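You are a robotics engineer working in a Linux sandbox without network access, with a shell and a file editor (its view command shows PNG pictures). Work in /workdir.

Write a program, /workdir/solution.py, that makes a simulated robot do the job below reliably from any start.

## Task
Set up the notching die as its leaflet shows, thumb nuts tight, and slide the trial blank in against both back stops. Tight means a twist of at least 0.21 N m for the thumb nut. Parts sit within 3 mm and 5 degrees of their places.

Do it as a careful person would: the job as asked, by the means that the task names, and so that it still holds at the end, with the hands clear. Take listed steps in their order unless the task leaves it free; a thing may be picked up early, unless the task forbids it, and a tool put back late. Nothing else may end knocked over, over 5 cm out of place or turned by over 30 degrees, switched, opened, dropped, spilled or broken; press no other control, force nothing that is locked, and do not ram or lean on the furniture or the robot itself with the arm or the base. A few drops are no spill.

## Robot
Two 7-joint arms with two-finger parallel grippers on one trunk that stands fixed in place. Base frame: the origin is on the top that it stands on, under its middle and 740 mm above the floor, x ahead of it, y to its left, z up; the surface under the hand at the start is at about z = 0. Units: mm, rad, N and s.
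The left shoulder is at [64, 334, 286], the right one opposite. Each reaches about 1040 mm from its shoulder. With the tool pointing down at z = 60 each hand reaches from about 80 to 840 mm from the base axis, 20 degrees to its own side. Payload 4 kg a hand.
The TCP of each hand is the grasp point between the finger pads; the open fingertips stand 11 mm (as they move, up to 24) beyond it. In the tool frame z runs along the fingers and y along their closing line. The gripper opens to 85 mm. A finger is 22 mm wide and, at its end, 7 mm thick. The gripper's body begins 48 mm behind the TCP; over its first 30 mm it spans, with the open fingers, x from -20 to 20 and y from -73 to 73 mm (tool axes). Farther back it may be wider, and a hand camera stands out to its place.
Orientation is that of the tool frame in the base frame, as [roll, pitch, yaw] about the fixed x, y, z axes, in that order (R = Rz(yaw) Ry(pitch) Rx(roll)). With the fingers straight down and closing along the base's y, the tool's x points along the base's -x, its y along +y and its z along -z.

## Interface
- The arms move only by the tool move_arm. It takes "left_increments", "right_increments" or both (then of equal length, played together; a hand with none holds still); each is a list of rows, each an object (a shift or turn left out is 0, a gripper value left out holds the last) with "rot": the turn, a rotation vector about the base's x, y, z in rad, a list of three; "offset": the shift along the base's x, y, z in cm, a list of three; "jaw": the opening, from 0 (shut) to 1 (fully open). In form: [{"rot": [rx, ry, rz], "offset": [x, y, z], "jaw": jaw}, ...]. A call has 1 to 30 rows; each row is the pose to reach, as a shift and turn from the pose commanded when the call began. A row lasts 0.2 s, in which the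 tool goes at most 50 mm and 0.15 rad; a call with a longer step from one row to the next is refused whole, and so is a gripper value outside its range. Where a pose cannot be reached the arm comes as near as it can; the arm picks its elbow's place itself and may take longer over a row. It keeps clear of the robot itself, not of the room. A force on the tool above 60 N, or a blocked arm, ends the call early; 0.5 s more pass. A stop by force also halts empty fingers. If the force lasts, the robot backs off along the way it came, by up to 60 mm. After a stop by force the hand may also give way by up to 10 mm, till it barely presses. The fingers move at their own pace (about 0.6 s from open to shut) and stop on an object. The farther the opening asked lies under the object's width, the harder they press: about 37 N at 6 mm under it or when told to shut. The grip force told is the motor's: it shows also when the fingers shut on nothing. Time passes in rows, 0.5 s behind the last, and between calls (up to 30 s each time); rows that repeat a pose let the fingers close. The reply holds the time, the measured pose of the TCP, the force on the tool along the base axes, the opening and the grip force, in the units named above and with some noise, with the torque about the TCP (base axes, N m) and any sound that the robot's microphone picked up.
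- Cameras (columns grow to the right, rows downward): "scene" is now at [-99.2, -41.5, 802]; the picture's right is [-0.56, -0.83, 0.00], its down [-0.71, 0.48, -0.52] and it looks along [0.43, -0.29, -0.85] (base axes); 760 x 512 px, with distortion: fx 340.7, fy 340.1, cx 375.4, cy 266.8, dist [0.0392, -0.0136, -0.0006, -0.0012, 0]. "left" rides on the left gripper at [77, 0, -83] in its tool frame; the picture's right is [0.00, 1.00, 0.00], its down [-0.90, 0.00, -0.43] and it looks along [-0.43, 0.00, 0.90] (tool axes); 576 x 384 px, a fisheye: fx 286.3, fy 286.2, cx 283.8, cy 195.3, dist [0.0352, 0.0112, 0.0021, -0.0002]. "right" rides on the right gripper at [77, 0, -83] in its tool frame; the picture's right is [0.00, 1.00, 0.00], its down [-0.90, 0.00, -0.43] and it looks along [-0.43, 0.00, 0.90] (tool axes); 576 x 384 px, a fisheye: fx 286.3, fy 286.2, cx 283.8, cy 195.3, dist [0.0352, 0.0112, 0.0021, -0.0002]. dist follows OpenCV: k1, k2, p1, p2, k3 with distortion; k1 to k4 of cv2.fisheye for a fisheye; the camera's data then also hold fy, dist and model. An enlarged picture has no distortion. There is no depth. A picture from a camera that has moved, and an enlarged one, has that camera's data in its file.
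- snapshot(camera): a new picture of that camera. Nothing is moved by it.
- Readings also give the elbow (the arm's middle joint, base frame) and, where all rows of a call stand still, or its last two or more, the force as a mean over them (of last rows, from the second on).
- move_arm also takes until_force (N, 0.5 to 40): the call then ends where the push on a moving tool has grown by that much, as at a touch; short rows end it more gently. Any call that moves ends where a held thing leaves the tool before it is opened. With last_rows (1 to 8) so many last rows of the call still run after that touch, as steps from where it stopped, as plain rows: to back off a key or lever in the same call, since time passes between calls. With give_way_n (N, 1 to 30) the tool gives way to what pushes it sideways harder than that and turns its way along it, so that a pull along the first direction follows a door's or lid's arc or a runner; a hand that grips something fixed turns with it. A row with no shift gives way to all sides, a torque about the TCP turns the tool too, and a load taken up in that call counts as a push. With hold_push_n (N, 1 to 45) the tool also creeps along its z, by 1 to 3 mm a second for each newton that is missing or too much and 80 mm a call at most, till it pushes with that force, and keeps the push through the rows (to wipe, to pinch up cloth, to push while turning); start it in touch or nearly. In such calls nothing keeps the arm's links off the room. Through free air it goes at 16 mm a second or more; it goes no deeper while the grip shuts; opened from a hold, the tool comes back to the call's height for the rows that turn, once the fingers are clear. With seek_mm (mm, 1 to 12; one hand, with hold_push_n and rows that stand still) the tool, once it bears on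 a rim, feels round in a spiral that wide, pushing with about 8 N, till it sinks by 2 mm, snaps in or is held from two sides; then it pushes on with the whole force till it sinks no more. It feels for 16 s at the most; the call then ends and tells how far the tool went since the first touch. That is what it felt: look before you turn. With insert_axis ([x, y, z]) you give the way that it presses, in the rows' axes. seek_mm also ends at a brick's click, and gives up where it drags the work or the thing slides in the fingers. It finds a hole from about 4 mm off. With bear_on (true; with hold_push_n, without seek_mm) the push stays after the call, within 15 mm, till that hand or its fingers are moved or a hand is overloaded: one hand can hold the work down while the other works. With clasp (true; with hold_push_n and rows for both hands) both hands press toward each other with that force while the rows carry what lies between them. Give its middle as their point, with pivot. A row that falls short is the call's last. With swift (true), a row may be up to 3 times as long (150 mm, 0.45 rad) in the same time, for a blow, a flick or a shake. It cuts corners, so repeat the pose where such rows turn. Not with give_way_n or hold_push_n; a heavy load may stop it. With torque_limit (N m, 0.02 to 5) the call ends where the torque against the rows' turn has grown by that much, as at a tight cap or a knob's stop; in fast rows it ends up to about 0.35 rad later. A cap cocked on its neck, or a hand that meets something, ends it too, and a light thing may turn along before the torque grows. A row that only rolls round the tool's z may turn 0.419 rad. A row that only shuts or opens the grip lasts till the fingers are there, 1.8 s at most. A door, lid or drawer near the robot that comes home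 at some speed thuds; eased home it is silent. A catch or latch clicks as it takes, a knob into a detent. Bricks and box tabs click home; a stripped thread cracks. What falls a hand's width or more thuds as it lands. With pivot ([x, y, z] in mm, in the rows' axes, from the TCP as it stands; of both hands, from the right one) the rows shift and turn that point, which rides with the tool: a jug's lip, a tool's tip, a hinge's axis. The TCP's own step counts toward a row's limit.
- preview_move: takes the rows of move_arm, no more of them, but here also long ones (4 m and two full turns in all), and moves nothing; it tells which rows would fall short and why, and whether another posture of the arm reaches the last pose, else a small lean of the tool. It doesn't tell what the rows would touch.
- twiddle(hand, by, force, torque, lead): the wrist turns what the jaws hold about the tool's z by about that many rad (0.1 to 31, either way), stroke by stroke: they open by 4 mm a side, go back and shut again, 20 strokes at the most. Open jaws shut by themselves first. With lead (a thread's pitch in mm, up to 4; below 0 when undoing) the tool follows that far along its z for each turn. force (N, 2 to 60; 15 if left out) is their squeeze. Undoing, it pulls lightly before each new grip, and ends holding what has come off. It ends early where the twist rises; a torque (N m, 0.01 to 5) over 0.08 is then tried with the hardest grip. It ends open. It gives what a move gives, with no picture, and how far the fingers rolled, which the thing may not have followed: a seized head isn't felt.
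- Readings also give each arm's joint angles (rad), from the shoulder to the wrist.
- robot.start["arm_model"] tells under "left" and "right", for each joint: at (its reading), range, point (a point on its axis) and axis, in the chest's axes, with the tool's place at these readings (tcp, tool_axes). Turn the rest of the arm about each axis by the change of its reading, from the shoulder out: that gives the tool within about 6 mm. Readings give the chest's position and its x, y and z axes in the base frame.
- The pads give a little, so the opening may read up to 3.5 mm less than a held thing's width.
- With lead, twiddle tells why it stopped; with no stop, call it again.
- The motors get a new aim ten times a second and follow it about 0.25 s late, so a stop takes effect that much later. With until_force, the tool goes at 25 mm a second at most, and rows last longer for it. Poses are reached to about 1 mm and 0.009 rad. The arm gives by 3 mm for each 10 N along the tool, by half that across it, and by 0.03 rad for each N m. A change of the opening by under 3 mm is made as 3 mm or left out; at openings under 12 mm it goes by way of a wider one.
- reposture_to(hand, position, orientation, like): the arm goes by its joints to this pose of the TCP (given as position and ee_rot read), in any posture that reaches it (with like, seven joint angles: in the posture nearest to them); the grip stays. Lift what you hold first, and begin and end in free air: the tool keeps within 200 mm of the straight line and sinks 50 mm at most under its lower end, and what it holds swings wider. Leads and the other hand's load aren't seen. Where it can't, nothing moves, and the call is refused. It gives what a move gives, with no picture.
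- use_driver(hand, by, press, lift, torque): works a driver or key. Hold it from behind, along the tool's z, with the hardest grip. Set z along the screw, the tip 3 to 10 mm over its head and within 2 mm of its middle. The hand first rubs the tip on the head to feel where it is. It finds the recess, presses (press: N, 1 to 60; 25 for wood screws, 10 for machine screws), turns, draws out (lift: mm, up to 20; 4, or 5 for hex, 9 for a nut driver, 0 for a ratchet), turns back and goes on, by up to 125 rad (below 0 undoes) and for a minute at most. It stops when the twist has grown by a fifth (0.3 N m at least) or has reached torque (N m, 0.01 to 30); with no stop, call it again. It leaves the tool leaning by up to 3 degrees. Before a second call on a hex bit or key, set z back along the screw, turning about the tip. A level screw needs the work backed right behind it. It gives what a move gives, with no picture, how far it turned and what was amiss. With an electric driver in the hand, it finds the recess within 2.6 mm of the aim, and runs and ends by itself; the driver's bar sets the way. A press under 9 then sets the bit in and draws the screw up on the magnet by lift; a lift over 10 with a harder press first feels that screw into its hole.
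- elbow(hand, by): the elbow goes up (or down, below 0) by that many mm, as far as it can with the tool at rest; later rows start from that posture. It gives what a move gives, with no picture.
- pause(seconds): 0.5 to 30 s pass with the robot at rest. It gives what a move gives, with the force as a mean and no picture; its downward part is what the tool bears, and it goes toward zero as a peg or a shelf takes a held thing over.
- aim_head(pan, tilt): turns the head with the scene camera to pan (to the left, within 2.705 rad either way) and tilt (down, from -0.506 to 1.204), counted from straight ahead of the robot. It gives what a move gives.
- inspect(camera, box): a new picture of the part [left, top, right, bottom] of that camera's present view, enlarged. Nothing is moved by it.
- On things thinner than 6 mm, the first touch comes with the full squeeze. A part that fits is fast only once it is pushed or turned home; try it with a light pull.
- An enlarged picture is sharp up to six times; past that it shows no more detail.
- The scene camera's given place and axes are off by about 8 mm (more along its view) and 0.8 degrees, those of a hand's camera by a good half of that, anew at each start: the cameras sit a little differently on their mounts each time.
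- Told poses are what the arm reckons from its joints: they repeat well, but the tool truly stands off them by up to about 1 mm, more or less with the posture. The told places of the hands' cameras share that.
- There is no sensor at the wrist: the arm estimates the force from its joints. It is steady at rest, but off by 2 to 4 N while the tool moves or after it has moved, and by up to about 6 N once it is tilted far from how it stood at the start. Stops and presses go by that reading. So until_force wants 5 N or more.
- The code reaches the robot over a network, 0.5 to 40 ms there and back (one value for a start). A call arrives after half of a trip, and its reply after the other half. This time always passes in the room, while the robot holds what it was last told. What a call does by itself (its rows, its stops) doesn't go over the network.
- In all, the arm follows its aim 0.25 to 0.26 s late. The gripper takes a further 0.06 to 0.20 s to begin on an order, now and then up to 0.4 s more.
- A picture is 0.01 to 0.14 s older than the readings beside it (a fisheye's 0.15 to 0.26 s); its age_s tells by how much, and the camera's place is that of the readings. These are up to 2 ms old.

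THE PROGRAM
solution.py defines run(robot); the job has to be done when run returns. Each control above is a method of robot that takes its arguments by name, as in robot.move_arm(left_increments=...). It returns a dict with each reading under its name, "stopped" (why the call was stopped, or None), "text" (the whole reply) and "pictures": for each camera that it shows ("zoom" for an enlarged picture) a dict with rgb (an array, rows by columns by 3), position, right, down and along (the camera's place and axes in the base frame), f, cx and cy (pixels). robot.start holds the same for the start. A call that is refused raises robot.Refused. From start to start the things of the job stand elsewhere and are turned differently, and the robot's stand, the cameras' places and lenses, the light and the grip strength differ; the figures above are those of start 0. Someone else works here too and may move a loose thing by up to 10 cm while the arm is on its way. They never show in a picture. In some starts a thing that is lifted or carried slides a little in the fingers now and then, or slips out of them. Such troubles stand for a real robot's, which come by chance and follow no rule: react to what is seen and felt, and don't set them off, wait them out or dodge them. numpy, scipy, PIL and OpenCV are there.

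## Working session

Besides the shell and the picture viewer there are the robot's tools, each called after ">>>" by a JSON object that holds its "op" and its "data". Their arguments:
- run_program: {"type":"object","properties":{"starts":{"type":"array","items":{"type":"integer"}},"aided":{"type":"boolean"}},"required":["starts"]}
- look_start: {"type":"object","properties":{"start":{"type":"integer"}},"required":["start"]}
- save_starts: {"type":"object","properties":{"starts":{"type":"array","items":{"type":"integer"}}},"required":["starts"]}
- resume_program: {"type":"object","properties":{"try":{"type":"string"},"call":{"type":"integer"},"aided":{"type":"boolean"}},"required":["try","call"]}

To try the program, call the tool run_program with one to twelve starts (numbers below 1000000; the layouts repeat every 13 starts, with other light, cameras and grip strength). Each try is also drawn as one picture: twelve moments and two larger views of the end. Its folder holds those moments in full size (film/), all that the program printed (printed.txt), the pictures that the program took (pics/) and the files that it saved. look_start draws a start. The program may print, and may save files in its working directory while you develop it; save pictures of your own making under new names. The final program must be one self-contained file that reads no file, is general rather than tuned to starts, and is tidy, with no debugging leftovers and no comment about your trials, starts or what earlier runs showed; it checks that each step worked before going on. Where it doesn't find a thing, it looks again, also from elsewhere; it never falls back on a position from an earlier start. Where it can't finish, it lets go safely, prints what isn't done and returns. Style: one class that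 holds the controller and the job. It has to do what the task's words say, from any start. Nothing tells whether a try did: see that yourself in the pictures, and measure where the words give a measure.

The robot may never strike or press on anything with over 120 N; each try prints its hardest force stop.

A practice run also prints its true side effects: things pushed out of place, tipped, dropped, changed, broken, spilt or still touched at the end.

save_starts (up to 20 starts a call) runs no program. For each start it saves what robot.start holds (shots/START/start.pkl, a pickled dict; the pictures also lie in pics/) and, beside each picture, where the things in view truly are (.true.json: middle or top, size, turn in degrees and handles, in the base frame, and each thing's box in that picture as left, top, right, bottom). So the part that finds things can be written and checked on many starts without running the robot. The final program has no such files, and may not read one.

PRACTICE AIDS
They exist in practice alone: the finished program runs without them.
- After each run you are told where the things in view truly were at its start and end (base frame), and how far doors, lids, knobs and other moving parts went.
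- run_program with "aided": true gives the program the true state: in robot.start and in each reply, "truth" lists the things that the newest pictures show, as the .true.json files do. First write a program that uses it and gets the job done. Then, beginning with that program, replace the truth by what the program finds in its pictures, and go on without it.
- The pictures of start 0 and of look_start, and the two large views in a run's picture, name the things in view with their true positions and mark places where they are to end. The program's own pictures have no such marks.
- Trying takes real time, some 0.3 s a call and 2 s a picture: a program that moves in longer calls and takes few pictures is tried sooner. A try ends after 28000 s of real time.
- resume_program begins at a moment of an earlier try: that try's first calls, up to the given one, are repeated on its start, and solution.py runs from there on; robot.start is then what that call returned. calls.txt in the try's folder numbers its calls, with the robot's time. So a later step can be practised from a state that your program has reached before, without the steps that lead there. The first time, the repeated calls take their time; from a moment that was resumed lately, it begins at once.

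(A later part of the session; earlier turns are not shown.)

```bash
cd /workdir; ls; ls dev; wc -l dev/p*.py solution.py; cat dev/build.py; cat dev/p1_geo.py
```

```text
dev
pics
runs
shots
solution.py
start0
a.txt
b.txt
base.py
build.py
col.py
dbg.py
e1.py
e2.py
e3.py
e4.py
e5.py
e6.py
e7.py
ed.py
kin.py
l1.png
l2.png
l3.png
lay.py
m.png
m2.png
m3.png
mont.py
o0.png
o1.png
o10.png
o11.png
o12.png
o13.png
o14.png
o15.png
o16.png
o17.png
o2.png
o3.png
o4.png
o5.png
o6.png
o7.png
o8.png
o9.png
old_p4_blank.txt
p1_geo.py
p2_vis.py
p2b_det.py
p2c_job.py
p3_cls.py
p4_blank.py
par.pkl
rs.sh
sh.py
sheet.py
sheet0.png
sheet12.png
sheet4.png
sheet8.png
sol.py
st.py
t1.py
t10.py
t11.py
t12.py
t13.py
t14.py
t15.py
t16.py
t17.py
t18.py
t19.py
t2.py
t20.py
t21.py
t22.py
t23.py
t24.py
t25.py
t26.py
t27.py
t28.py
t29.py
t3.py
t30.py
t31.py
t4.py
t5.py
t6.py
t7.py
t8.py
t9.py
tr.sh
truth.py
vis0.py
vis1.py
vw.py
x1.py
x2.py
x3.py
x4.py
x5.py
x6.py
x7.py
   354 dev/p1_geo.py
   150 dev/p2_vis.py
   175 dev/p2b_det.py
   168 dev/p2c_job.py
   835 dev/p3_cls.py
   285 dev/p4_blank.py
  1967 solution.py
  3934 total
"""python3 dev/build.py [extra.py ...]  -> solution.py (final parts + extras)"""
import sys,glob
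parts=sorted(glob.glob('/workdir/dev/p[0-9]*.py'))
src=''.join(open(p).read() for p in parts)
open('/workdir/dev/sol.py','w').write(src)
for e in sys.argv[1:]: src+='\n\n'+open('/workdir/dev/'+e).read()
open('/workdir/solution.py','w').write(src)
print(len(src.splitlines()),'lines')
"""Sets up the notching die as its leaflet shows and slides the trial blank in.

Lengths are in mm, angles in rad, poses are 4 x 4 matrices in the base frame. The die's own
frame lies on the bench midway between the two studs, with x towards the back stops.
"""
from contextlib import suppress
from functools import lru_cache
from itertools import product
from types import SimpleNamespace

import cv2
import numpy as np
from scipy import ndimage
from scipy.optimize import least_squares
from scipy.sparse.csgraph import dijkstra
from scipy.spatial import ConvexHull
from scipy.spatial.transform import Rotation

# ---------------------------------------------------------------------------- rigid motions

X, Y, Z = np.eye(3)


def turn(axis, angle=1.0):
    pose = np.eye(4)
    pose[:3, :3] = cv2.Rodrigues(np.asarray(axis, float) * angle)[0]
    return pose


def shift(x=0.0, y=0.0, z=0.0):
    pose = np.eye(4)
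    pose[:3, 3] = x, y, z
    return pose


def inverse(pose):
    return np.linalg.inv(pose)


def moved(pose, points):
    return np.asarray(points) @ pose[:3, :3].T + pose[:3, 3]


def nudge(vector):
    """The pose for a shift and a rotation vector, given as six numbers."""
    return shift(*vector[:3]) @ turn(vector[3:])


def difference(start, end):
    """Shift and rotation vector, in base axes, that lead from one pose to another."""
    spin = Rotation.from_matrix(end[:3, :3] @ start[:3, :3].T).as_rotvec()
    return np.r_[end[:3, 3] - start[:3, 3], spin]


def advanced(pose, vector):
    """The pose after a shift and a turn about its own origin, both in base axes."""
    result = turn(vector[3:]) @ pose
    result[:3, 3] = pose[:3, 3] + vector[:3]
    return result


def apart(one, other):
    """Distance and angle between two poses."""
    vector = difference(one, other)
    return np.linalg.norm(vector[:3]), np.linalg.norm(vector[3:])


def heading(vector):
    return np.arctan2(vector[1], vector[0])


def wrap(angle):
    return (angle + np.pi) % (2 * np.pi) - np.pi


DOWN = turn(Y, np.pi)

# ---------------------------------------------------------------------------- shapes


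def solid(corners):
    """A convex body: its corners and its bounding planes, whose normals point outwards."""
    corners = np.asarray(corners, float)
    planes = np.unique(ConvexHull(corners).equations.round(6), axis=0)
    middle = corners.mean(0)
    return SimpleNamespace(corners=corners, planes=planes, middle=middle,
                           reach=np.linalg.norm(corners - middle, axis=1).max())


def placed(bodies, pose):
    back = inverse(pose)
    return [SimpleNamespace(corners=moved(pose, body.corners), planes=body.planes @ back,
                            middle=moved(pose, body.middle), reach=body.reach) for body in bodies]


def rod(start, end, radius):
    across = np.linalg.svd([np.subtract(end, start)])[2][1:]
    return solid([point + spoke for point in (start, end) for spoke in circle(0, 0, radius, 10) @ across])


def prism(outline, low, high):
    return solid([(x, y, z) for x, y in outline for z in (low, high)])


def rectangle(x0, x1, y0, y1):
    return [(x0, y0), (x1, y0), (x1, y1), (x0, y1)]


def circle(x, y, radius, count=16):
    angles = np.arange(count) * 2 * np.pi / count
    return np.c_[x + radius * np.cos(angles), y + radius * np.sin(angles)]


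def bevelled(x, y, dx, dy):
    """A rectangle of half sizes x and y with its corners cut by dx and dy."""
    half = [(x - dx, -y), (x, dy - y), (x, y - dy), (x - dx, y)]
    return half + [(-a, -b) for a, b in half]


def line(start, end, step):
    """Points along an edge, each followed by the edge's direction."""
    start, end = np.asarray(start, float), np.asarray(end, float)
    length = np.linalg.norm(end - start)
    count = max(1, round(length / step))
    points = start + np.outer((np.arange(count) + 0.5) / count, end - start)
    return np.c_[points, np.tile((end - start) / length, (count, 1))]


def loop(outline, z, step=3.0):
    ring = [(x, y, z) for x, y in outline]
    return np.vstack([line(a, b, step) for a, b in zip(ring, ring[1:] + ring[:1])])


def rim(x, y, radius, z, count=16):
    spokes = circle(0, 0, 1, count)
    return np.c_[circle(x, y, radius, count), np.full(count, z),
                 -spokes[:, 1], spokes[:, 0], np.zeros(count)]


def shape(bodies, edges, barrels=()):
    """Bodies, sharp edges and upright cylinders (x, y, radius, low, high) of a thing."""
    corners = np.vstack([body.corners for body in bodies])
    return SimpleNamespace(bodies=bodies, edges=np.vstack(edges), barrels=barrels,
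                           middle=(corners.min(0) + corners.max(0)) / 2,
                           size=corners.max(0) - corners.min(0))


def slab(outline, height, holes, step=3.0):
    """A flat part with its origin in the middle of its underside."""
    edges = [loop(outline, height - 0.4, step), loop(outline, 0.3, 2 * step)]
    return shape([prism(outline, 0, height)], edges + holes)


SHOE_TOP, PLATE_TOP, PIN_TOP, STUD_TOP = 50.0, 64.0, 84.0, 98.0
PIN_X, PIN_Y, STOP_X, STOP_Y = 57.0, 106.5, 67.0, 40.0
SHANK = 12.5


def die_shape():
    bodies = [prism(rectangle(-40, 90, -45, 45), 30, SHOE_TOP - 1),
              prism(rectangle(-33.5, 84.5, -70, 70), SHOE_TOP, PLATE_TOP),
              prism(rectangle(-41, -33, -70, 70), SHOE_TOP, PLATE_TOP - 3)]
    edges = [loop(rectangle(-33.5, 84.5, -70, 70), PLATE_TOP - 0.2, 5),
             loop([(-85, 45), (-85, 143), (90, 143), (90, -143), (-85, -143), (-85, -45),
                   (-40, -45), (-40, 45)], SHOE_TOP - 2, 6)]
    barrels = []
    for side in (1, -1):
        bodies.append(prism(rectangle(-85, 90, 45 * side, 143 * side), 30, SHOE_TOP - 1))
        edges.append(rim(STOP_X, STOP_Y * side, 4.65, PLATE_TOP))
        for x, radius, tip, top in ((-PIN_X, 4, 2.4, PIN_TOP), (PIN_X, 4, 2.4, PIN_TOP),
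                                    (0, 3.7, 3, STUD_TOP)):
            bodies.append(solid([(*p, z) for r, z in ((radius, SHOE_TOP), (radius, top - 4), (tip, top))
                                 for p in circle(x, PIN_Y * side, r, 8)]))
            edges.append(rim(x, PIN_Y * side, tip, top, 12))
            barrels.append((x, PIN_Y * side, radius, SHOE_TOP + 4, PIN_TOP - 5))
    return shape(bodies, edges, barrels)


SHAPES = {
    "die": die_shape(),
    "insert": slab(bevelled(24, 15, 1, 1), 14, [rim(11.5, 0, 4.75, 13.8, 20),
                                                loop(rectangle(-9.3, 2.5, -4.4, 4.4), 13.8, 1.5)], 2),
    "gauge": slab(bevelled(74, 13, 9, 5), 8, [rim(-PIN_X, 0, 4.7, 7.8), rim(0, 0, 5.1, 7.8),
                                              rim(PIN_X, 0, 4.7, 7.8)]),
    "stripper": slab(bevelled(68, 23, 3, 3), 10, [rim(-PIN_X, 10, 4.6, 9.8, 24), rim(0, 10, 4.8, 9.8, 24),
                                                  rim(PIN_X, 10, 4.6, 9.8, 24)]),
    "nut": shape([prism(circle(0, 0, 13.6, 24), 0, 15)],
                 [rim(0, 0, 13.6, 15, 48), rim(0, 0, 13.6, 0, 36), rim(0, 0, 4.35, 15, 24)],
                 [(0, 0, 13.9, 1, 14)]),
    "stop": shape([prism(circle(0, 0, 4), 0, SHANK), prism(circle(0, 0, 7), SHANK, 29)],
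                  [rim(0, 0, 6.7, 28.6, 32), rim(0, 0, 6.7, SHANK + 0.3, 24), rim(0, 0, 3.6, 0.3, 16)],
                  [(0, 0, 4, 1.5, SHANK - 0.5), (0, 0, 7, SHANK + 1.5, 27.5)]),
    "blank": shape([prism(rectangle(-60, 60, -92.5, 92.5), 0, 1)],
                   [loop(rectangle(-60, 60, -92.5, 92.5), 0.7, 4)]),
    "stand": shape([prism(rectangle(-40, 40, -70, 70), 0, 40)],
                   [loop(rectangle(-40, 40, -70, 70), 40, 4)]),
}

# ---------------------------------------------------------------------------- the robot

HANDS = ("left", "right")
UPPER_ARM, FOREARM, WRIST = 420.8, 314.4, 309.5
SIGNS = {"left": np.array([-1, 1, 1, 1, 1, 1, 1]), "right": np.array([1, 1, -1, 1, -1, 1, -1])}
LIMITS = np.array([3.054, 2.199, 3.054, 2.53, 3.054, 2.042, 3.054])
SWEEP = np.array([30, 30, 20, 25, 12, 15, 6])
CAMERA = shift(77, 0, -83) @ turn(Y, -0.4447) @ turn(Z, np.pi / 2)
OPEN = 85.0
TRUNK = [((0, 0, 0), (0, 0, 20), 58), ((35, 0, 125), (-60, 0, 110), 40),
         ((0, 0, 60), (-125, 0, 760), 30), ((-150, 0, 800), (-150, 0, 860), 110)]


def forward(shoulder, joints):
    """Elbow, wrist and tool pose of an arm."""
    q = joints
    upper = shift(*shoulder) @ turn(Z, q[0]) @ turn(Y, q[1]) @ turn(Z, q[2]) @ shift(z=UPPER_ARM)
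    fore = upper @ turn(Y, q[3]) @ shift(z=FOREARM)
    tool = fore @ turn(Z, q[4]) @ turn(Y, q[5]) @ turn(Z, q[6] + np.pi) @ shift(z=WRIST)
    return upper[:3, 3], fore[:3, 3], tool


def links(shoulder, joints):
    """Column, upper arm, forearm and wrist of an arm, each as its two ends and its radius."""
    elbow, wrist, tool = forward(shoulder, joints)
    return [(shoulder * (1, 1, 0), shoulder, 48), (shoulder, elbow, 50), (elbow, wrist, 44),
            (wrist, moved(tool, (0, 0, -140)), 44)]


def ball_joint(pose):
    """The two sets of angles about z, y and z that make up a rotation."""
    lean = np.arccos(np.clip(pose[2, 2], -1, 1))
    if lean < 1e-4:
        return [np.array([heading(pose[:3, 0]), 0, 0])]
    first, last = heading(pose[:3, 2]), np.arctan2(pose[2, 1], -pose[2, 0])
    return [np.array([first, lean, last]), wrap(np.array([first + np.pi, -lean, last + np.pi]))]


def postures(shoulder, tool, swivels=np.linspace(-0.9, 0.9, 7)):
    """Sets of joint angles that reach a tool pose with the elbow swung that far from the top."""
    reach = tool[:3, 3] - WRIST * tool[:3, 2] - shoulder
    span = np.linalg.norm(reach)
    if not 200 < span < UPPER_ARM + FOREARM - 8:
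        return []
    bend = np.arccos((span ** 2 - UPPER_ARM ** 2 - FOREARM ** 2) / (2 * UPPER_ARM * FOREARM))
    lead = np.arctan2(FOREARM * np.sin(bend), UPPER_ARM + FOREARM * np.cos(bend))
    aimed, flange = turn(Z, heading(reach)) @ turn(Y, np.arccos(reach[2] / span)), tool @ turn(Z, np.pi)
    found = []
    for swivel in swivels:
        upper = aimed @ turn(Z, swivel) @ turn(Y, -lead)
        wrists = ball_joint((upper @ turn(Y, bend)).T @ flange)
        found += [np.r_[arm, bend, wrist] for arm in ball_joint(upper) for wrist in wrists]
    return sorted((q for q in found if allowed(q, 0.07)), key=strain)


def allowed(joints, margin):
    """Whether the joints are within their ranges, and the arm is neither bent over backwards nor inside out."""
    return (abs(joints) < LIMITS - margin).all() and joints[1] > -0.9 and abs(joints[2]) < 1.7 and joints[3] > 0


def strain(joints):
    """How awkward a posture is: rolled links, and joints near their ends."""
    return 0.5 * (abs(joints[2]) + abs(joints[4])) + 3 * np.maximum(0, abs(joints) - LIMITS + 0.3).sum()


def between(start, end):
    """Postures on the straight way between two, about a finger's width apart."""
    return np.linspace(start, end, int(np.linalg.norm((end - start) * SWEEP)) + 3)[1:-1]


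def shortest(nodes, free):
    """The shortest chain of postures from the first to the second that passes only free ones, or None."""
    lengths = np.linalg.norm((np.array(nodes)[:, None] - nodes) * (1.5, 2, 1, 1.5, 1, 1, 1), axis=2) + 0.2
    passable = set()
    while True:
        previous, chain = dijkstra(lengths, indices=1, return_predecessors=True)[1], [0]
        if previous[0] < 0:
            return None
        while chain[-1] != 1:
            chain.append(previous[chain[-1]])
        for edge in set(zip(chain, chain[1:])) - passable:
            steps = between(nodes[edge[0]], nodes[edge[1]])
            if not all(map(free, steps[np.argsort(np.arange(len(steps)) * 0.618 % 1)])):
                lengths[edge] = lengths[edge[::-1]] = 0
                break
            passable.add(edge)
        else:
            return [nodes[k] for k in chain]


def explored(start, goal, hints, free, effort):
    """A free chain of postures, found by growing a tree from each end till the two meet, or None."""
    def grow(tree, target):
        chain = tree[np.linalg.norm((np.array([chain[-1] for chain in tree]) - target) * SWEEP, axis=1).argmin()]
        steps = [*between(chain[-1], target), target]
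        count = next((k for k, joints in enumerate(steps) if not free(joints)), len(steps))
        if count:
            tree.append(chain + [steps[count - 1]])
        return tree[-1] if count else chain

    trees, random = [[[start]], [[goal]]], np.random.default_rng(0)
    for _ in range(effort):
        this, that = sorted(trees, key=lambda tree: len(tree) * random.uniform(0.3, 1))
        near = this[random.integers(len(this))][-1] if random.random() < 0.7 else random.choice(hints)
        one = grow(this, near + random.normal(0, 0.6 * random.random(), 7))
        other = grow(that, one[-1])
        if other[-1] is one[-1]:
            nodes = (one + other[-2::-1])[::1 if one[0] is start else -1]
            return shortest([start, goal] + nodes[1:-1], free) or nodes
    return None


def fingertip(opening):
    """How far the fingertips stand beyond the TCP."""
    return np.sqrt(57.5 ** 2 - (opening / 2 - 5.7) ** 2) - 33


@lru_cache(maxsize=None)
def gripper(opening):
    """The gripper in the tool frame: its bodies, points on their faces, and both pads."""
    def bar(start, end, thickness, width):
        along = np.subtract(end, start)
        frame = shift(0, *start) @ turn(X, -np.arctan2(*along))
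        return frame, (-width, width), (-thickness, thickness), (-4, np.linalg.norm(along) + 4), 8

    pad, tip = opening / 2, fingertip(opening)
    swing = 0.699 - np.arcsin((pad - 5.7) / 57.5)
    knuckle = np.array([30.6 + 31.7 * np.cos(swing - 0.12), -83.5 + 31.7 * np.sin(swing - 0.12)])
    inner, outer = np.array([pad + 7.5, tip - 44]), np.array([pad + 24.5, tip - 51])
    boxes = []
    for side in (1, -1):
        mirror = np.array([side, 1])
        boxes += [(np.eye(4), (-11, 11), (side * pad, side * (pad + 7)), (tip - 38, tip), 5.5),
                  (np.eye(4), (-9, 9), (side * (pad + 7), side * (pad + 13)), (tip - 44, tip - 6), 6),
                  bar(inner * mirror, outer * mirror, 7, 13.5),
                  bar(outer * mirror, knuckle * mirror, 7, 14),
                  bar(inner * mirror, np.array([13.2, -77.5]) * mirror, 6, 19.5)]
    boxes += [(np.eye(4), (-20, 20), (-24, 24), (-70, -48), 12),
              (np.eye(4), (-22, 22), (-44, 44), (-100, -68), 15),
              (np.eye(4), (-56, -30), (-19, 19), (-124, -88), 13),
              (np.eye(4), (64, 99), (-14, 14), (-118, -80), 12),
              (np.eye(4), (38, 80), (-46, 46), (-182, -140), 15)]
    bodies, points = [], []
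    for frame, *spans, step in boxes:
        ticks = [np.linspace(a, b, int(np.ceil(abs(b - a) / step)) + 1) for a, b in spans]
        grid = np.array(list(product(*ticks)))
        on_face = np.any([np.isin(grid[:, k], spans[k]) for k in range(3)], axis=0)
        points.append(moved(frame, grid[on_face]))
        bodies.append(solid(moved(frame, list(product(*spans)))))
    return SimpleNamespace(bodies=bodies[:-2], points=np.vstack(points))


def segment_distance(points, start, end):
    start, along = np.asarray(start, float), np.subtract(end, start)
    share = np.clip((points - start) @ along / (along @ along), 0, 1)
    return np.linalg.norm(points - start - np.outer(share, along), axis=1)
```

```bash
cd /workdir; cat dev/p2_vis.py dev/p2b_det.py
```

```text
# ---------------------------------------------------------------------------- pictures

CELL = 2.0
GRID = np.dstack(np.meshgrid(np.arange(-150, 900, CELL), np.arange(-1250, 1250, CELL), indexing="ij"))


def cells(points):
    """Index of the cells of the bench map under some points."""
    index = np.rint((np.asarray(points)[..., :2] - GRID[0, 0]) / CELL).astype(int)
    return tuple(np.clip(index, 0, np.array(GRID.shape[:2]) - 1).T)


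def distance_to(mask):
    return CELL * cv2.distanceTransform((~mask).astype(np.uint8), cv2.DIST_L2, 5).clip(0, 999)


def broad(mask, width):
    """The parts of a mask on the bench map that are at least that wide."""
    return cv2.morphologyEx(mask.astype(np.uint8), cv2.MORPH_OPEN, np.ones((int(width / CELL) | 1,) * 2)) > 0


def footprint(bodies, grow):
    """The cells of the bench map under some bodies or within grow mm of them."""
    mask = np.zeros(GRID.shape[:2], np.uint8)
    for body in bodies:
        cv2.fillConvexPoly(mask, cv2.convexHull(np.transpose(cells(body.corners)[::-1]).astype(np.int32)), 1)
    return distance_to(mask > 0) <= grow


def make_view(picture, mount):
    """An undistorted picture with its camera's pose, corrected by the measured mounting error."""
    axes = np.transpose([picture["right"], picture["down"], picture["along"]])
    told = shift(*picture["position"]) @ turn(Rotation.from_matrix(axes).as_rotvec())
    image = np.log(cv2.GaussianBlur(picture["rgb"].astype(np.float32), (0, 0), 0.8) + 8)
    grain = np.median(np.linalg.norm(image[::3, 1::3] - image[::3, :-1:3], axis=2))
    return SimpleNamespace(told=told, eye=told @ mount, f=picture["f"], image=image, grain=grain,
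                           centre=np.array([picture["cx"], picture["cy"]]), screens=[])


def project(view, points):
    local = moved(inverse(view.eye), points)
    return view.centre + view.f * local[..., :2] / np.maximum(local[..., 2:], 1)


def sample(image, pixels):
    return cv2.remap(image, pixels.astype(np.float32), None, cv2.INTER_LINEAR, borderMode=cv2.BORDER_REPLICATE)


def hidden(points, eye, bodies, grow):
    """Which points the bodies, grown by a margin, hide from an eye."""
    result = np.zeros(len(points), bool)
    for body in bodies:
        here = points @ body.planes[:, :3].T + body.planes[:, 3] - grow
        there = body.planes[:, :3] @ eye + body.planes[:, 3] - grow
        crossing = here / np.where(abs(here - there) < 1e-9, 1e-9, here - there)
        enter = np.where(here > 0, np.where(there < 0, crossing, 2), 0).max(1)
        leave = np.where((here <= 0) & (there > 0), crossing, 1).min(1)
        result |= enter < leave
    return result



def outline(view, kind, pose, screens):
    """The points, with their directions, on those edges of a thing that a picture can show."""
    form, eye = SHAPES[kind], moved(inverse(pose), view.eye[:3, 3])
    edges = [form.edges]
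    for x, y, radius, low, high in form.barrels:
        towards = eye[:2] - (x, y)
        spread = np.arccos(radius / max(np.linalg.norm(towards), radius))
        for angle in (heading(towards) + spread, heading(towards) - spread):
            side = x + radius * np.cos(angle), y + radius * np.sin(angle)
            edges.append(line((*side, low), (*side, high), 1.5))
    edges = np.vstack(edges)
    edges = edges[~hidden(edges[:, :3], eye, form.bodies, -0.8)]
    points = moved(pose, edges[:, :3])
    pixels = project(view, points)
    inside = ((pixels > 4) & (pixels < np.array(view.image.shape[1::-1]) - 5)).all(1)
    return edges[inside & ~hidden(points, view.eye[:3, 3], view.screens + screens, 1.5)]


def cross_sections(view, edges, poses, reach):
    """How clear an edge the picture shows across each edge point, every half pixel within reach.

    Also gives how far each point goes across its edge from the first pose to each of the others.
    """
    pixels = project(view, moved(poses[0], edges[:, :3]))
    along = project(view, moved(poses[0], edges[:, :3] + 0.1 * edges[:, 3:])) - pixels
    along /= np.linalg.norm(along, axis=1, keepdims=True) + 1e-9
    across = along[:, ::-1] * (-1, 1)
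    slopes = [((project(view, moved(pose, edges[:, :3])) - pixels) * across).sum(1) for pose in poses[1:]]
    track = pixels[:, None] + np.arange(-reach - 1, reach + 1.1, 0.5)[:, None] * across[:, None]
    strips = [sample(view.image, track + step * along[:, None]) for step in (-2, 0, 2)]
    strip = sum(strips) / 3
    rise = np.linalg.norm(strip[:, 4:] - strip[:, :-4], axis=2)
    askew = np.linalg.norm(strips[2] - strips[0], axis=2)[:, 2:-2] / 2
    rise = np.maximum(rise - 0.5 * askew, 0)
    return rise / (rise + 0.04 + 3 * view.grain), np.transpose(slopes)


def align(views, kind, pose, spread, screens=(), frame=None):
    """Fits a thing's edges to pictures; returns its pose and the share of its edges that match.

    spread tells how far the first pose may be off, along and about the axes of frame, which by
    default are the base axes in the thing's middle. The search narrows round by round.
    """
    frame = shift(*moved(pose, SHAPES[kind].middle)) if frame is None else frame
    basis = np.diag(spread)[np.flatnonzero(spread)]
    random = np.random.default_rng(0)

    def posed(amounts):
        return frame @ nudge(amounts @ basis) @ inverse(frame) @ pose

    def measure(amounts, scale):
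        poses = [posed(amounts + step) for step in np.eye(len(basis) + 1, len(basis), -1) / 100]
        seen = [(view, outline(view, kind, poses[0], list(screens))) for view in views]
        seen = [(view, edges) for view, edges in seen if len(edges) >= 12]
        if not seen:
            return None, None
        pixels_per_mm = max(view.f / apart(view.eye, frame)[0] for view, _ in seen)
        far = np.linalg.norm(np.multiply(spread, np.repeat([1, SHAPES[kind].size.max() / 2], 3)))
        reach = int(min(2 * scale * far * pixels_per_mm, 120)) + 3
        strength, slopes = zip(*(cross_sections(view, edges, poses, reach) for view, edges in seen))
        return np.vstack(strength), 200 * np.vstack(slopes)

    amounts, share = np.zeros(len(basis)), 0.0
    for scale in (1, 0.45, 0.2, 0.08, 0, 0, 0):
        strength, slopes = measure(amounts, scale)
        if strength is None:
            return pose, 0.0
        rows, middle = np.arange(len(strength)), strength.shape[1] // 2
        if scale:
            width = 1 + 2 * int(0.12 * scale * np.median(np.linalg.norm(slopes, axis=1)))
            strength = ndimage.uniform_filter1d(ndimage.maximum_filter1d(strength, width), width)
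            steps = scale * random.normal(size=(3000, len(basis)))
            steps[0] = 0
            columns = np.clip(np.rint(middle + steps @ slopes.T).astype(int), 0, 2 * middle)
            score = strength[rows, columns].mean(1) - 0.004 * ((amounts + steps) ** 2).sum(1)
            amounts = amounts + steps[score.argmax()]
            continue
        peak = 1 + (strength * np.exp(-np.linspace(-1, 1, 2 * middle + 1) ** 2 / 2))[:, 1:-1].argmax(1)
        before, best, after = (strength[rows, peak + k] for k in (-1, 0, 1))
        bow = np.minimum(before - 2 * best + after, -1e-6)
        misses = peak - middle + np.clip((before - after) / (2 * bow), -1, 1)
        weights = np.where(best > 0.3, best, 0) / (1 + (misses / 2) ** 2)
        normal = slopes.T * weights @ slopes + 20 * np.eye(len(basis))
        amounts = amounts + np.linalg.solve(normal, slopes.T @ (weights * misses) - 20 * amounts)
        share = np.mean((best > 0.35) & (abs(misses) < 3))
    return posed(amounts), share


def silhouette(view, bodies, grow):
    """The pixels that some bodies cover, and those within grow pixels of them."""
    mask = np.zeros(view.image.shape[:2], np.uint8)
    for body in bodies:
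        depth = moved(inverse(view.eye), body.corners)[:, 2] - 10
        front, back = body.corners[depth > 0], body.corners[depth <= 0]
        if len(front):
            share = depth[depth > 0, None] / (depth[depth > 0, None] - depth[depth <= 0])
            cuts = front[:, None] + share[..., None] * (back - front[:, None])
            pixels = project(view, np.vstack([front, cuts.reshape(-1, 3)])).clip(-3e4, 3e4)
            cv2.fillConvexPoly(mask, cv2.convexHull(pixels.round().astype(np.int32)), 1)
    return cv2.dilate(mask, np.ones((2 * grow + 1,) * 2)) > 0


def overhead(view, layer, height):
    """A layer of a picture, laid on the bench map as if all it shows were at one height."""
    local = inverse(view.eye)[:3] @ [[0, CELL, GRID[0, 0, 0]], [CELL, 0, GRID[0, 0, 1]], [0, 0, height], [0, 0, 1]]
    lens = np.array([[view.f, 0, view.centre[0]], [0, view.f, view.centre[1]], [0, 0, 1]])
    plan = cv2.warpPerspective(layer.astype(np.float32), lens @ local, GRID.shape[1::-1],
                               flags=cv2.INTER_LINEAR | cv2.WARP_INVERSE_MAP)
    rows, columns = np.ogrid[:plan.shape[0], :plan.shape[1]]
    return plan * (local[2, 0] * columns + local[2, 1] * rows + local[2, 2] > 0)


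def colours(view, shown):
    """Which pixels show the green mat, and which something yellow, pale or dark."""
    red, green, blue = cv2.split(cv2.GaussianBlur(view.image, (0, 0), 1.0))
    greenness, warmth, light = green - (red + blue) / 2, red - blue, (red + green + blue) / 3
    cool = shown & (warmth < np.percentile(warmth[shown], 15) + 0.25)
    lit = cool & (light > np.median(light[cool]) - 0.5)
    level = np.percentile(greenness[lit], 70)
    likely = lit & (abs(greenness - level) < 0.03)

    def above_mat(layer):
        weight, total = (cv2.blur(np.float32(likely * value), (121, 121)) for value in (1, layer))
        return layer - (total + 0.02 * np.median(layer[likely])) / (weight + 0.02)

    greenness, warmth, light = map(above_mat, (greenness, warmth, light))
    grey = ((greenness < -0.025) | (light > 0.35) | (light < -0.65)) & (warmth < 0.22)
    return {"mat": ~grey & (warmth < 0.1), "yellow": (warmth > 0.45) & (greenness > 0),
            "pale": grey & (light > -0.1), "dark": grey & (light < 0.2)}


def looks(colour, filled, least, height, turns, outlines, near, far):
    """How a thing shows from above.

    Its colour fills a share of its outlines, which lie at a height, and is absent from a band
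    between near and far round them. A sighting has to match by at least a given amount.
    """
    return SimpleNamespace(colour=colour, filled=filled, least=least, height=height, turns=turns,
                           outlines=outlines, near=near, far=far)


HALF_TURN = range(0, 180, 6)
YAWS = np.arange(12) * np.pi / 6
ROUND = ("nut", "stop")
LYING = shift(0, 0, 7) @ turn(Y, np.pi / 2) @ shift(z=-19)
LOOKS = {
    "die": looks("yellow", 1, 0.7, SHOE_TOP, range(-60, 61, 6),
                 [rectangle(-83, 88, 74 * side, 141 * side) for side in (1, -1)], 8, 30),
    "blank": looks("pale", 0.98, 0.86, 41, HALF_TURN, [rectangle(-58, 58, -90, 90)], 6, 20),
    "stripper": looks("yellow", 0.9, 0.7, 7, HALF_TURN, [rectangle(-66, 66, -21, 21)], 7, 16),
    "gauge": looks("pale", 0.7, 0.68, 8, HALF_TURN, [rectangle(-70, 70, -11, 11)], 5, 14),
    "insert": looks("dark", 0.7, 0.62, 14, range(0, 180, 10), [rectangle(-22, 22, -13, 13)], 5, 14),
    "nut": looks("dark", 0.7, 0.62, 15, [0], [circle(0, 0, 12)], 5, 14),
    "stop": looks("yellow", 0.62, 0.62, 20, [0], [circle(0, 0, 4.5)], 16, 22),
}


@lru_cache(maxsize=None)
def stencil(kind, degrees):
    """Weights that count a colour for a thing within its outline and against it just outside."""
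    outlines, near, far = LOOKS[kind].outlines, LOOKS[kind].near, LOOKS[kind].far
    size = int(np.linalg.norm(np.vstack(outlines), axis=1).max() + far) // int(CELL) + 2
    inside = np.zeros((2 * size + 1,) * 2, np.uint8)
    for corners in outlines:
        spots = np.array(corners) @ turn(Z, np.radians(degrees))[:2, :2].T / CELL + size
        cv2.fillConvexPoly(inside, np.rint(spots[:, ::-1] * 16).astype(np.int32), 1, shift=4)
    around = (distance_to(inside > 0) > near) & (distance_to(inside > 0) <= far)
    return ((inside / inside.sum() - around / around.sum()) / 2).astype(np.float32)


def patches(view, kind, layers, shown, least):
    """Rough poses of patches that have a thing's colour and outline, the likeliest first."""
    turns = LOOKS[kind].turns
    plan = overhead(view, np.where(layers[LOOKS[kind].colour], 1, -1) * shown, LOOKS[kind].height)
    if not (plan > 0).any():
        return []
    left, top, width, depth = cv2.boundingRect((plan > 0).astype(np.uint8))
    part = np.s_[max(top - 60, 0):top + depth + 60, max(left - 60, 0):left + width + 60]
    scores = np.array([cv2.filter2D(plan[part], -1, stencil(kind, degrees), borderType=cv2.BORDER_CONSTANT)
                       for degrees in turns])
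    best, found = scores.max(0), []
    while best.max() > least and len(found) < 8:
        cell = np.unravel_index(best.argmax(), best.shape)
        yaw = np.radians(turns[scores[:, cell[0], cell[1]].argmax()])
        found.append(shift(*GRID[part][cell]) @ turn(Z, yaw))
        best[np.linalg.norm(GRID[part] - GRID[part][cell], axis=2) < max(20, SHAPES[kind].size.max() / 2)] = 0
    return found


def guesses(kind, rough):
    """The ways in which a thing may rest where a patch of its colour was seen."""
    if kind == "stop":
        return [rough, rough @ shift(z=5)] + [rough @ turn(Z, yaw) @ LYING for yaw in YAWS[::2]]
    if kind == "blank":
        return [rough @ shift(z=SHAPES["stand"].size[2]) @ turn(Z, np.pi * (rough[0, 0] < 0))]
    return [rough, rough @ turn(Z, np.pi)] if kind in ("insert", "stripper") else [rough]


def identify(view, kind, rough, screens):
    """The best fitting pose for a thing near a patch, and the share of its edges that match."""
    fits = []
    for pose in guesses(kind, rough):
        upright = pose[2, 2] > 0.5
        turning = 0 if kind in ROUND and upright else 0.3 if kind == "stop" else 4 / SHAPES[kind].size.max()
        fits.append(align([view], kind, pose, (3, 3, 0, 0, 0, turning), screens))
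    return max(fits, key=lambda fit: fit[1])


def centre(kind, pose):
    return moved(pose, SHAPES[kind].middle)


def overlap(kind, pose, other_kind, other_pose):
    """Whether two sightings claim the same place on the bench."""
    def within(kind, pose, point):
        local = moved(inverse(pose), point) - SHAPES[kind].middle
        return (abs(local) < SHAPES[kind].size / 2 + (5, 5, 15)).all()

    return (within(kind, pose, centre(other_kind, other_pose))
            or within(other_kind, other_pose, centre(kind, pose)))


def likeness(view, kind, pose, layers, shown):
    """Shares of a thing's colour within its outline and just outside it, and of mat around it."""
    covered = silhouette(view, placed(SHAPES[kind].bodies, pose), 0)
    millimetre = view.f / apart(view.eye, pose)[0]
    outside = distance_to(covered) / (CELL * millimetre)
    colour = layers[LOOKS[kind].colour]
    zones = ((colour, covered), (colour, (outside > 2.5) & (outside < 6)), (layers["mat"], abs(outside - 14) < 4))
    return [(layer & zone & shown).sum() / max((zone & shown).sum(), 0.4 * zone.sum(), 1) for layer, zone in zones]


def hollow(view, point):
    """Whether a bright yellow ring with a dull middle shows near a point, as on a brass nut."""
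    across = np.dstack(np.meshgrid(*2 * [np.arange(-18, 19)]))
    patch = np.exp(sample(view.image, project(view, point + across @ view.eye[:3, :2].T)))
    warmth = patch[..., 0] - patch[..., 2]
    levels = np.linspace(np.median(warmth), warmth.max(), 11)[1:-1]
    pits = sum(ndimage.binary_fill_holes(warmth > level) & (warmth <= level) for level in levels)
    return pits[6:-6, 6:-6].sum() > 20


def sightings(view, layers, shown, screens):
    """The loose parts that a picture shows: kind, pose and how well each matches, up to 1."""
    found = []
    for kind in list(LOOKS)[1:]:
        for rough in patches(view, kind, layers, shown, 0.55):
            if likeness(view, kind, guesses(kind, rough)[0], layers, shown)[2] < 0.4:
                continue
            pose, share = identify(view, kind, rough, screens)
            within, beside, _ = likeness(view, kind, pose, layers, shown)
            match = share * min(1, within / LOOKS[kind].filled) * (1 - 1.5 * beside)
            if DEBUG is not None: DEBUG.append((kind, pose, share, within, beside, _, match))
            if match > LOOKS[kind].least:
                found.append((kind, pose, match))
    kept = []
    for kind, pose, match in sorted(found, key=lambda sighting: -sighting[2]):
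        if not any(overlap(kind, pose, *other[:2]) for other in kept):
            kept.append((kind, pose, match))
    return kept
DEBUG=None
```

```bash
cd /workdir; cat dev/p2c_job.py
```

```text
# ---------------------------------------------------------------------------- the leaflet's steps

GAUGE_TOP = PLATE_TOP + SHAPES["gauge"].size[2]
STRIPPER_TOP = GAUGE_TOP + SHAPES["stripper"].size[2]
THREAD = 7.5
STEPS = {
    "insert": [shift(x, side * (PIN_Y - 11.5), SHOE_TOP) @ turn(Z, side * np.pi / 2)
               for x in (PIN_X, -PIN_X) for side in (1, -1)],
    "stop": [shift(STOP_X, side * STOP_Y, PLATE_TOP - SHANK) for side in (1, -1)],
    "gauge": [shift(0, side * PIN_Y, PLATE_TOP) for side in (1, -1)],
    "stripper": [turn(Z, yaw) @ shift(0, PIN_Y - 10, GAUGE_TOP) for yaw in (0, np.pi)],
    "nut": [shift(0, side * PIN_Y, STRIPPER_TOP + THREAD) for side in (1, -1)],
}
ALIKE = {"insert": [0], "stripper": [0], "gauge": [0, np.pi], "nut": YAWS, "stop": YAWS}
FREE_ABOVE = {"insert": PIN_TOP, "stop": PLATE_TOP, "gauge": STUD_TOP, "stripper": STUD_TOP, "nut": STUD_TOP}
TILTS = np.radians([0, 15, -15, 28, -28, 40, -40, 50, -50])
TIP_GAP = 1.6


def grasps(kind, pose, tilts=TILTS):
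    """Ways to pinch a resting thing: a cost, the tool's pose in the thing's frame, and the width."""
    size, yaw = SHAPES[kind].size, heading(pose[:3, 0])
    low, high = pose[2, 3], pose[2, 3] + size[2]
    if kind == "stop" and pose[2, 2] < 0.7:
        low, high = pose[2, 3] - 7, pose[2, 3] + 7
        holds = [(0, moved(pose, (0, 0, 24.5)), heading(pose[:3, 2]) + flip, size[1]) for flip in (0, np.pi)]
    elif kind in ROUND:
        low += SHANK if kind == "stop" else 1.5
        holds = [(0, pose[:3, 3], angle, size[1]) for angle in YAWS]
        holds += [(0.9, moved(pose @ turn(Z, angle - yaw), (x, 0, 0)), angle, size[1])
                  for angle, x in product(np.r_[YAWS, YAWS + np.pi / 12], (6, -6))]
    else:
        offsets = (0, 10, -10) if kind == "insert" else (0, 14, -14, 28, -28, 42, -42)
        holds = [(abs(x) / 20, moved(pose, (x, 0, 0)), yaw + flip, size[1]) for x in offsets for flip in (0, np.pi)]
        if kind == "insert":
            holds += [(1, pose[:3, 3], yaw + side * np.pi / 2, size[0]) for side in (1, -1)]
    found = []
    for (cost, point, angle, width), tilt in product(holds, tilts):
        facing = turn(Z, angle) @ turn(Y, tilt) @ DOWN
        pad = moved(facing, list(product(np.linspace(-11, 11, 23), [0], fingertip(width) - np.arange(38))))
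        height = low + TIP_GAP - pad[:, 2].min()
        touch = pad[pad[:, 2] + height < high, :2].mean(0)
        found.append((cost + 2 * tilt ** 2, inverse(pose) @ shift(*(point[:2] - touch), height) @ facing, width))
    return sorted(found, key=lambda grasp: grasp[0])


def cargo(kind, grip):
    """Points of a held thing in the tool's frame."""
    return moved(inverse(grip), SHAPES[kind].edges[::2, :3])


def seating(kind, seat, grip, width):
    """The tool pose that brings a held thing onto a seat, or as near as the fingertips allow."""
    tips = moved(seat @ grip, [(x, 0, fingertip(width)) for x in (-11, 11)])[:, 2].min()
    ground = 0 if seat[2, 2] < 0.7 else seat[2, 3] + SHANK * (kind == "stop")
    return shift(z=max(0, ground + 1 - tips)) @ seat @ grip


def misplaced(kind, pose, seat):
    """How far a thing is from a seat, in mm and rad, leaving out turns that change nothing."""
    length, angle = apart(pose, seat)
    return length, np.arccos(min(1, pose[:3, 2] @ seat[:3, 2])) if kind in ROUND else angle


def pressings(kind, pose):
    """Ways to set the fingertips on top of a resting thing: a cost, the tool's pose and its opening."""
    size, found = SHAPES[kind].size, []
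    top = moved(pose, SHAPES[kind].bodies[-1].corners)[:, 2].max()
    middle = moved(pose, SHAPES[kind].bodies[-1].middle)
    long, frame = size[0] > 60, shift(*middle[:2], top) @ turn(Z, heading(pose[:3, 0]))
    spots = product((0, 0.15, -0.15, 0.3, -0.3), (0, 0.25, -0.25)) if kind not in ROUND else [(0, 0)]
    for (x, y), yaw, tilt in product(spots, YAWS, TILTS[[0, 3, 4, 7, 8]] * 0.9):
        opening = 30 * int(long and abs(np.sin(yaw)) > 0.99)
        tip = shift(-11 * np.sign(tilt), 0, -fingertip(opening))
        tool = frame @ shift(x * size[0], y * size[1]) @ turn(Z, yaw) @ turn(Y, tilt) @ DOWN @ tip
        found.append((3 * abs(x) + 2 * abs(y) + abs(tilt) + 0.6 * (long and not opening), tool, opening))
    return sorted(found, key=lambda pressing: pressing[0])


# ---------------------------------------------------------------------------- the blank

STAND = shift(15, 0, -SHAPES["stand"].size[2])
HOME = shift(z=PLATE_TOP)
LEAVE_OPENING, HANDING_OPENING = 26, 44
HANDING_COST = 4.0
PAD = np.array(list(product((-11, -5, 0, 5, 11), [0], fingertip(1) - np.arange(0, 38, 3))))


def level(x, y, z, yaw, roll):
    """The pose of a level tool that closes upright, with its shut fingertips at a point."""
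    return shift(x, y, z + 0.5) @ turn(Z, yaw) @ turn(Y, np.pi / 2) @ turn(Z, roll) @ shift(z=-fingertip(1))


def off_stand(stand, tool):
    """How far a level tool's pads are from the stand's sides."""
    return (abs(moved(inverse(stand) @ tool, PAD)[:, :2]) - SHAPES["stand"].size[:2] / 2).max(1).min()


def ledge_tools(stand):
    """Level tool poses all round the stand, with the lower finger as near to it as is safe."""
    for yaw, aside, roll in product(np.arange(48) * np.pi / 24, range(-70, 71, 14), (np.pi / 2, -np.pi / 2)):
        tool = stand @ turn(Z, yaw) @ level(-130, aside, SHAPES["stand"].size[2], 0, roll)
        for _ in range(8):
            tool = tool @ shift(z=off_stand(stand, tool) - 6)
        if off_stand(stand, tool) < 7:
            yield tool


def pitched(stand, flat, gap):
    """A level tool pose, tipped about the stand's far corner until the gripper is a gap above the bench.

    Also gives the opening with which the lower finger then passes under the blank, or None.
    """
    corners = moved(stand, SHAPES["stand"].bodies[0].corners)
    pivot = shift(*corners[(corners @ (flat[:3, 2] + Z)).argmax()])
    for pitch in np.arange(0.08, 0.4, 0.015):
        tool = pivot @ turn(np.cross(Z, flat[:3, 2]), pitch) @ inverse(pivot) @ flat
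        opening = 4 * int((tool[2, 3] - flat[2, 3]) / 2) + 10
        if opening < OPEN and moved(tool, gripper(opening).points)[:, 2].min() > gap:
            return tool, opening
    return flat, None


def pinch_cost(grip):
    """How poor a hold on the blank's faces is: infinite if it is too shallow, or the blank is in the way."""
    share = (abs(moved(grip, PAD)[:, :2]) < SHAPES["blank"].size[:2] / 2).all(1).mean()
    if not 0.38 < share < 0.95:
        return np.inf
    points = cargo("blank", grip)
    gap = min((points @ body.planes[:, :3].T + body.planes[:, 3]).max(1).min() for body in gripper(48).bodies)
    return 2 * max(0, 0.7 - share) + np.linalg.norm(grip[:2, 3]) / 100 if gap > 6 else np.inf


def from_behind(grip):
    """A grip on the blank, which is alike when turned end for end, as one on its trailing half."""
    return turn(Z, np.pi * (grip[0, 3] > 0)) @ grip


def edge_grips():
    """Grips on the blank's trailing edge, each with its cost, the best first."""
    grips = [level(-34, y, 0, yaw * np.pi / 12, roll)
             for y, yaw, roll in product(range(-56, 57, 14), range(-3, 4), (np.pi / 2, -np.pi / 2))]
    costs = np.array([pinch_cost(grip) + abs(grip[1, 2]) / 2 for grip in grips])
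    return [(costs[k], grips[k]) for k in costs.argsort() if costs[k] < np.inf]


def feeding(x, z):
    """The blank's pose in the die's frame, nose down a little, with its leading edge at x and z."""
    return shift(x, 0, z) @ turn(Y, 0.06) @ shift(-SHAPES["blank"].size[0] / 2)


def withdrawn(tool, grip):
    """The pose of a nearly level tool after it has drawn back, at the same height, clear of the blank."""
    for length in range(44, 200, 8):
        points = moved(grip @ shift(z=-length), gripper(HANDING_OPENING).points)
        if (abs(points[:, :2]) - SHAPES["blank"].size[:2] / 2).max(1).min() > 16:
            break
    return shift(*(-length * tool[:2, 2])) @ tool


def pushings():
    """Ways to set the sides of the shut fingers against the edge of the blank at home: a cost and the tool's pose."""
    for side, lean, yaw in product(TILTS[:5], TILTS[:7], (0, np.pi)):
        contact = shift(-SHAPES["blank"].size[0] / 2 - 11 / np.cos(lean), 0, PLATE_TOP)
        facing = turn(X, side) @ turn(Y, lean) @ turn(Z, yaw) @ DOWN
        yield 3 * side ** 2 + lean ** 2 + (lean > 0), contact @ facing @ shift(z=15 - fingertip(0))
```

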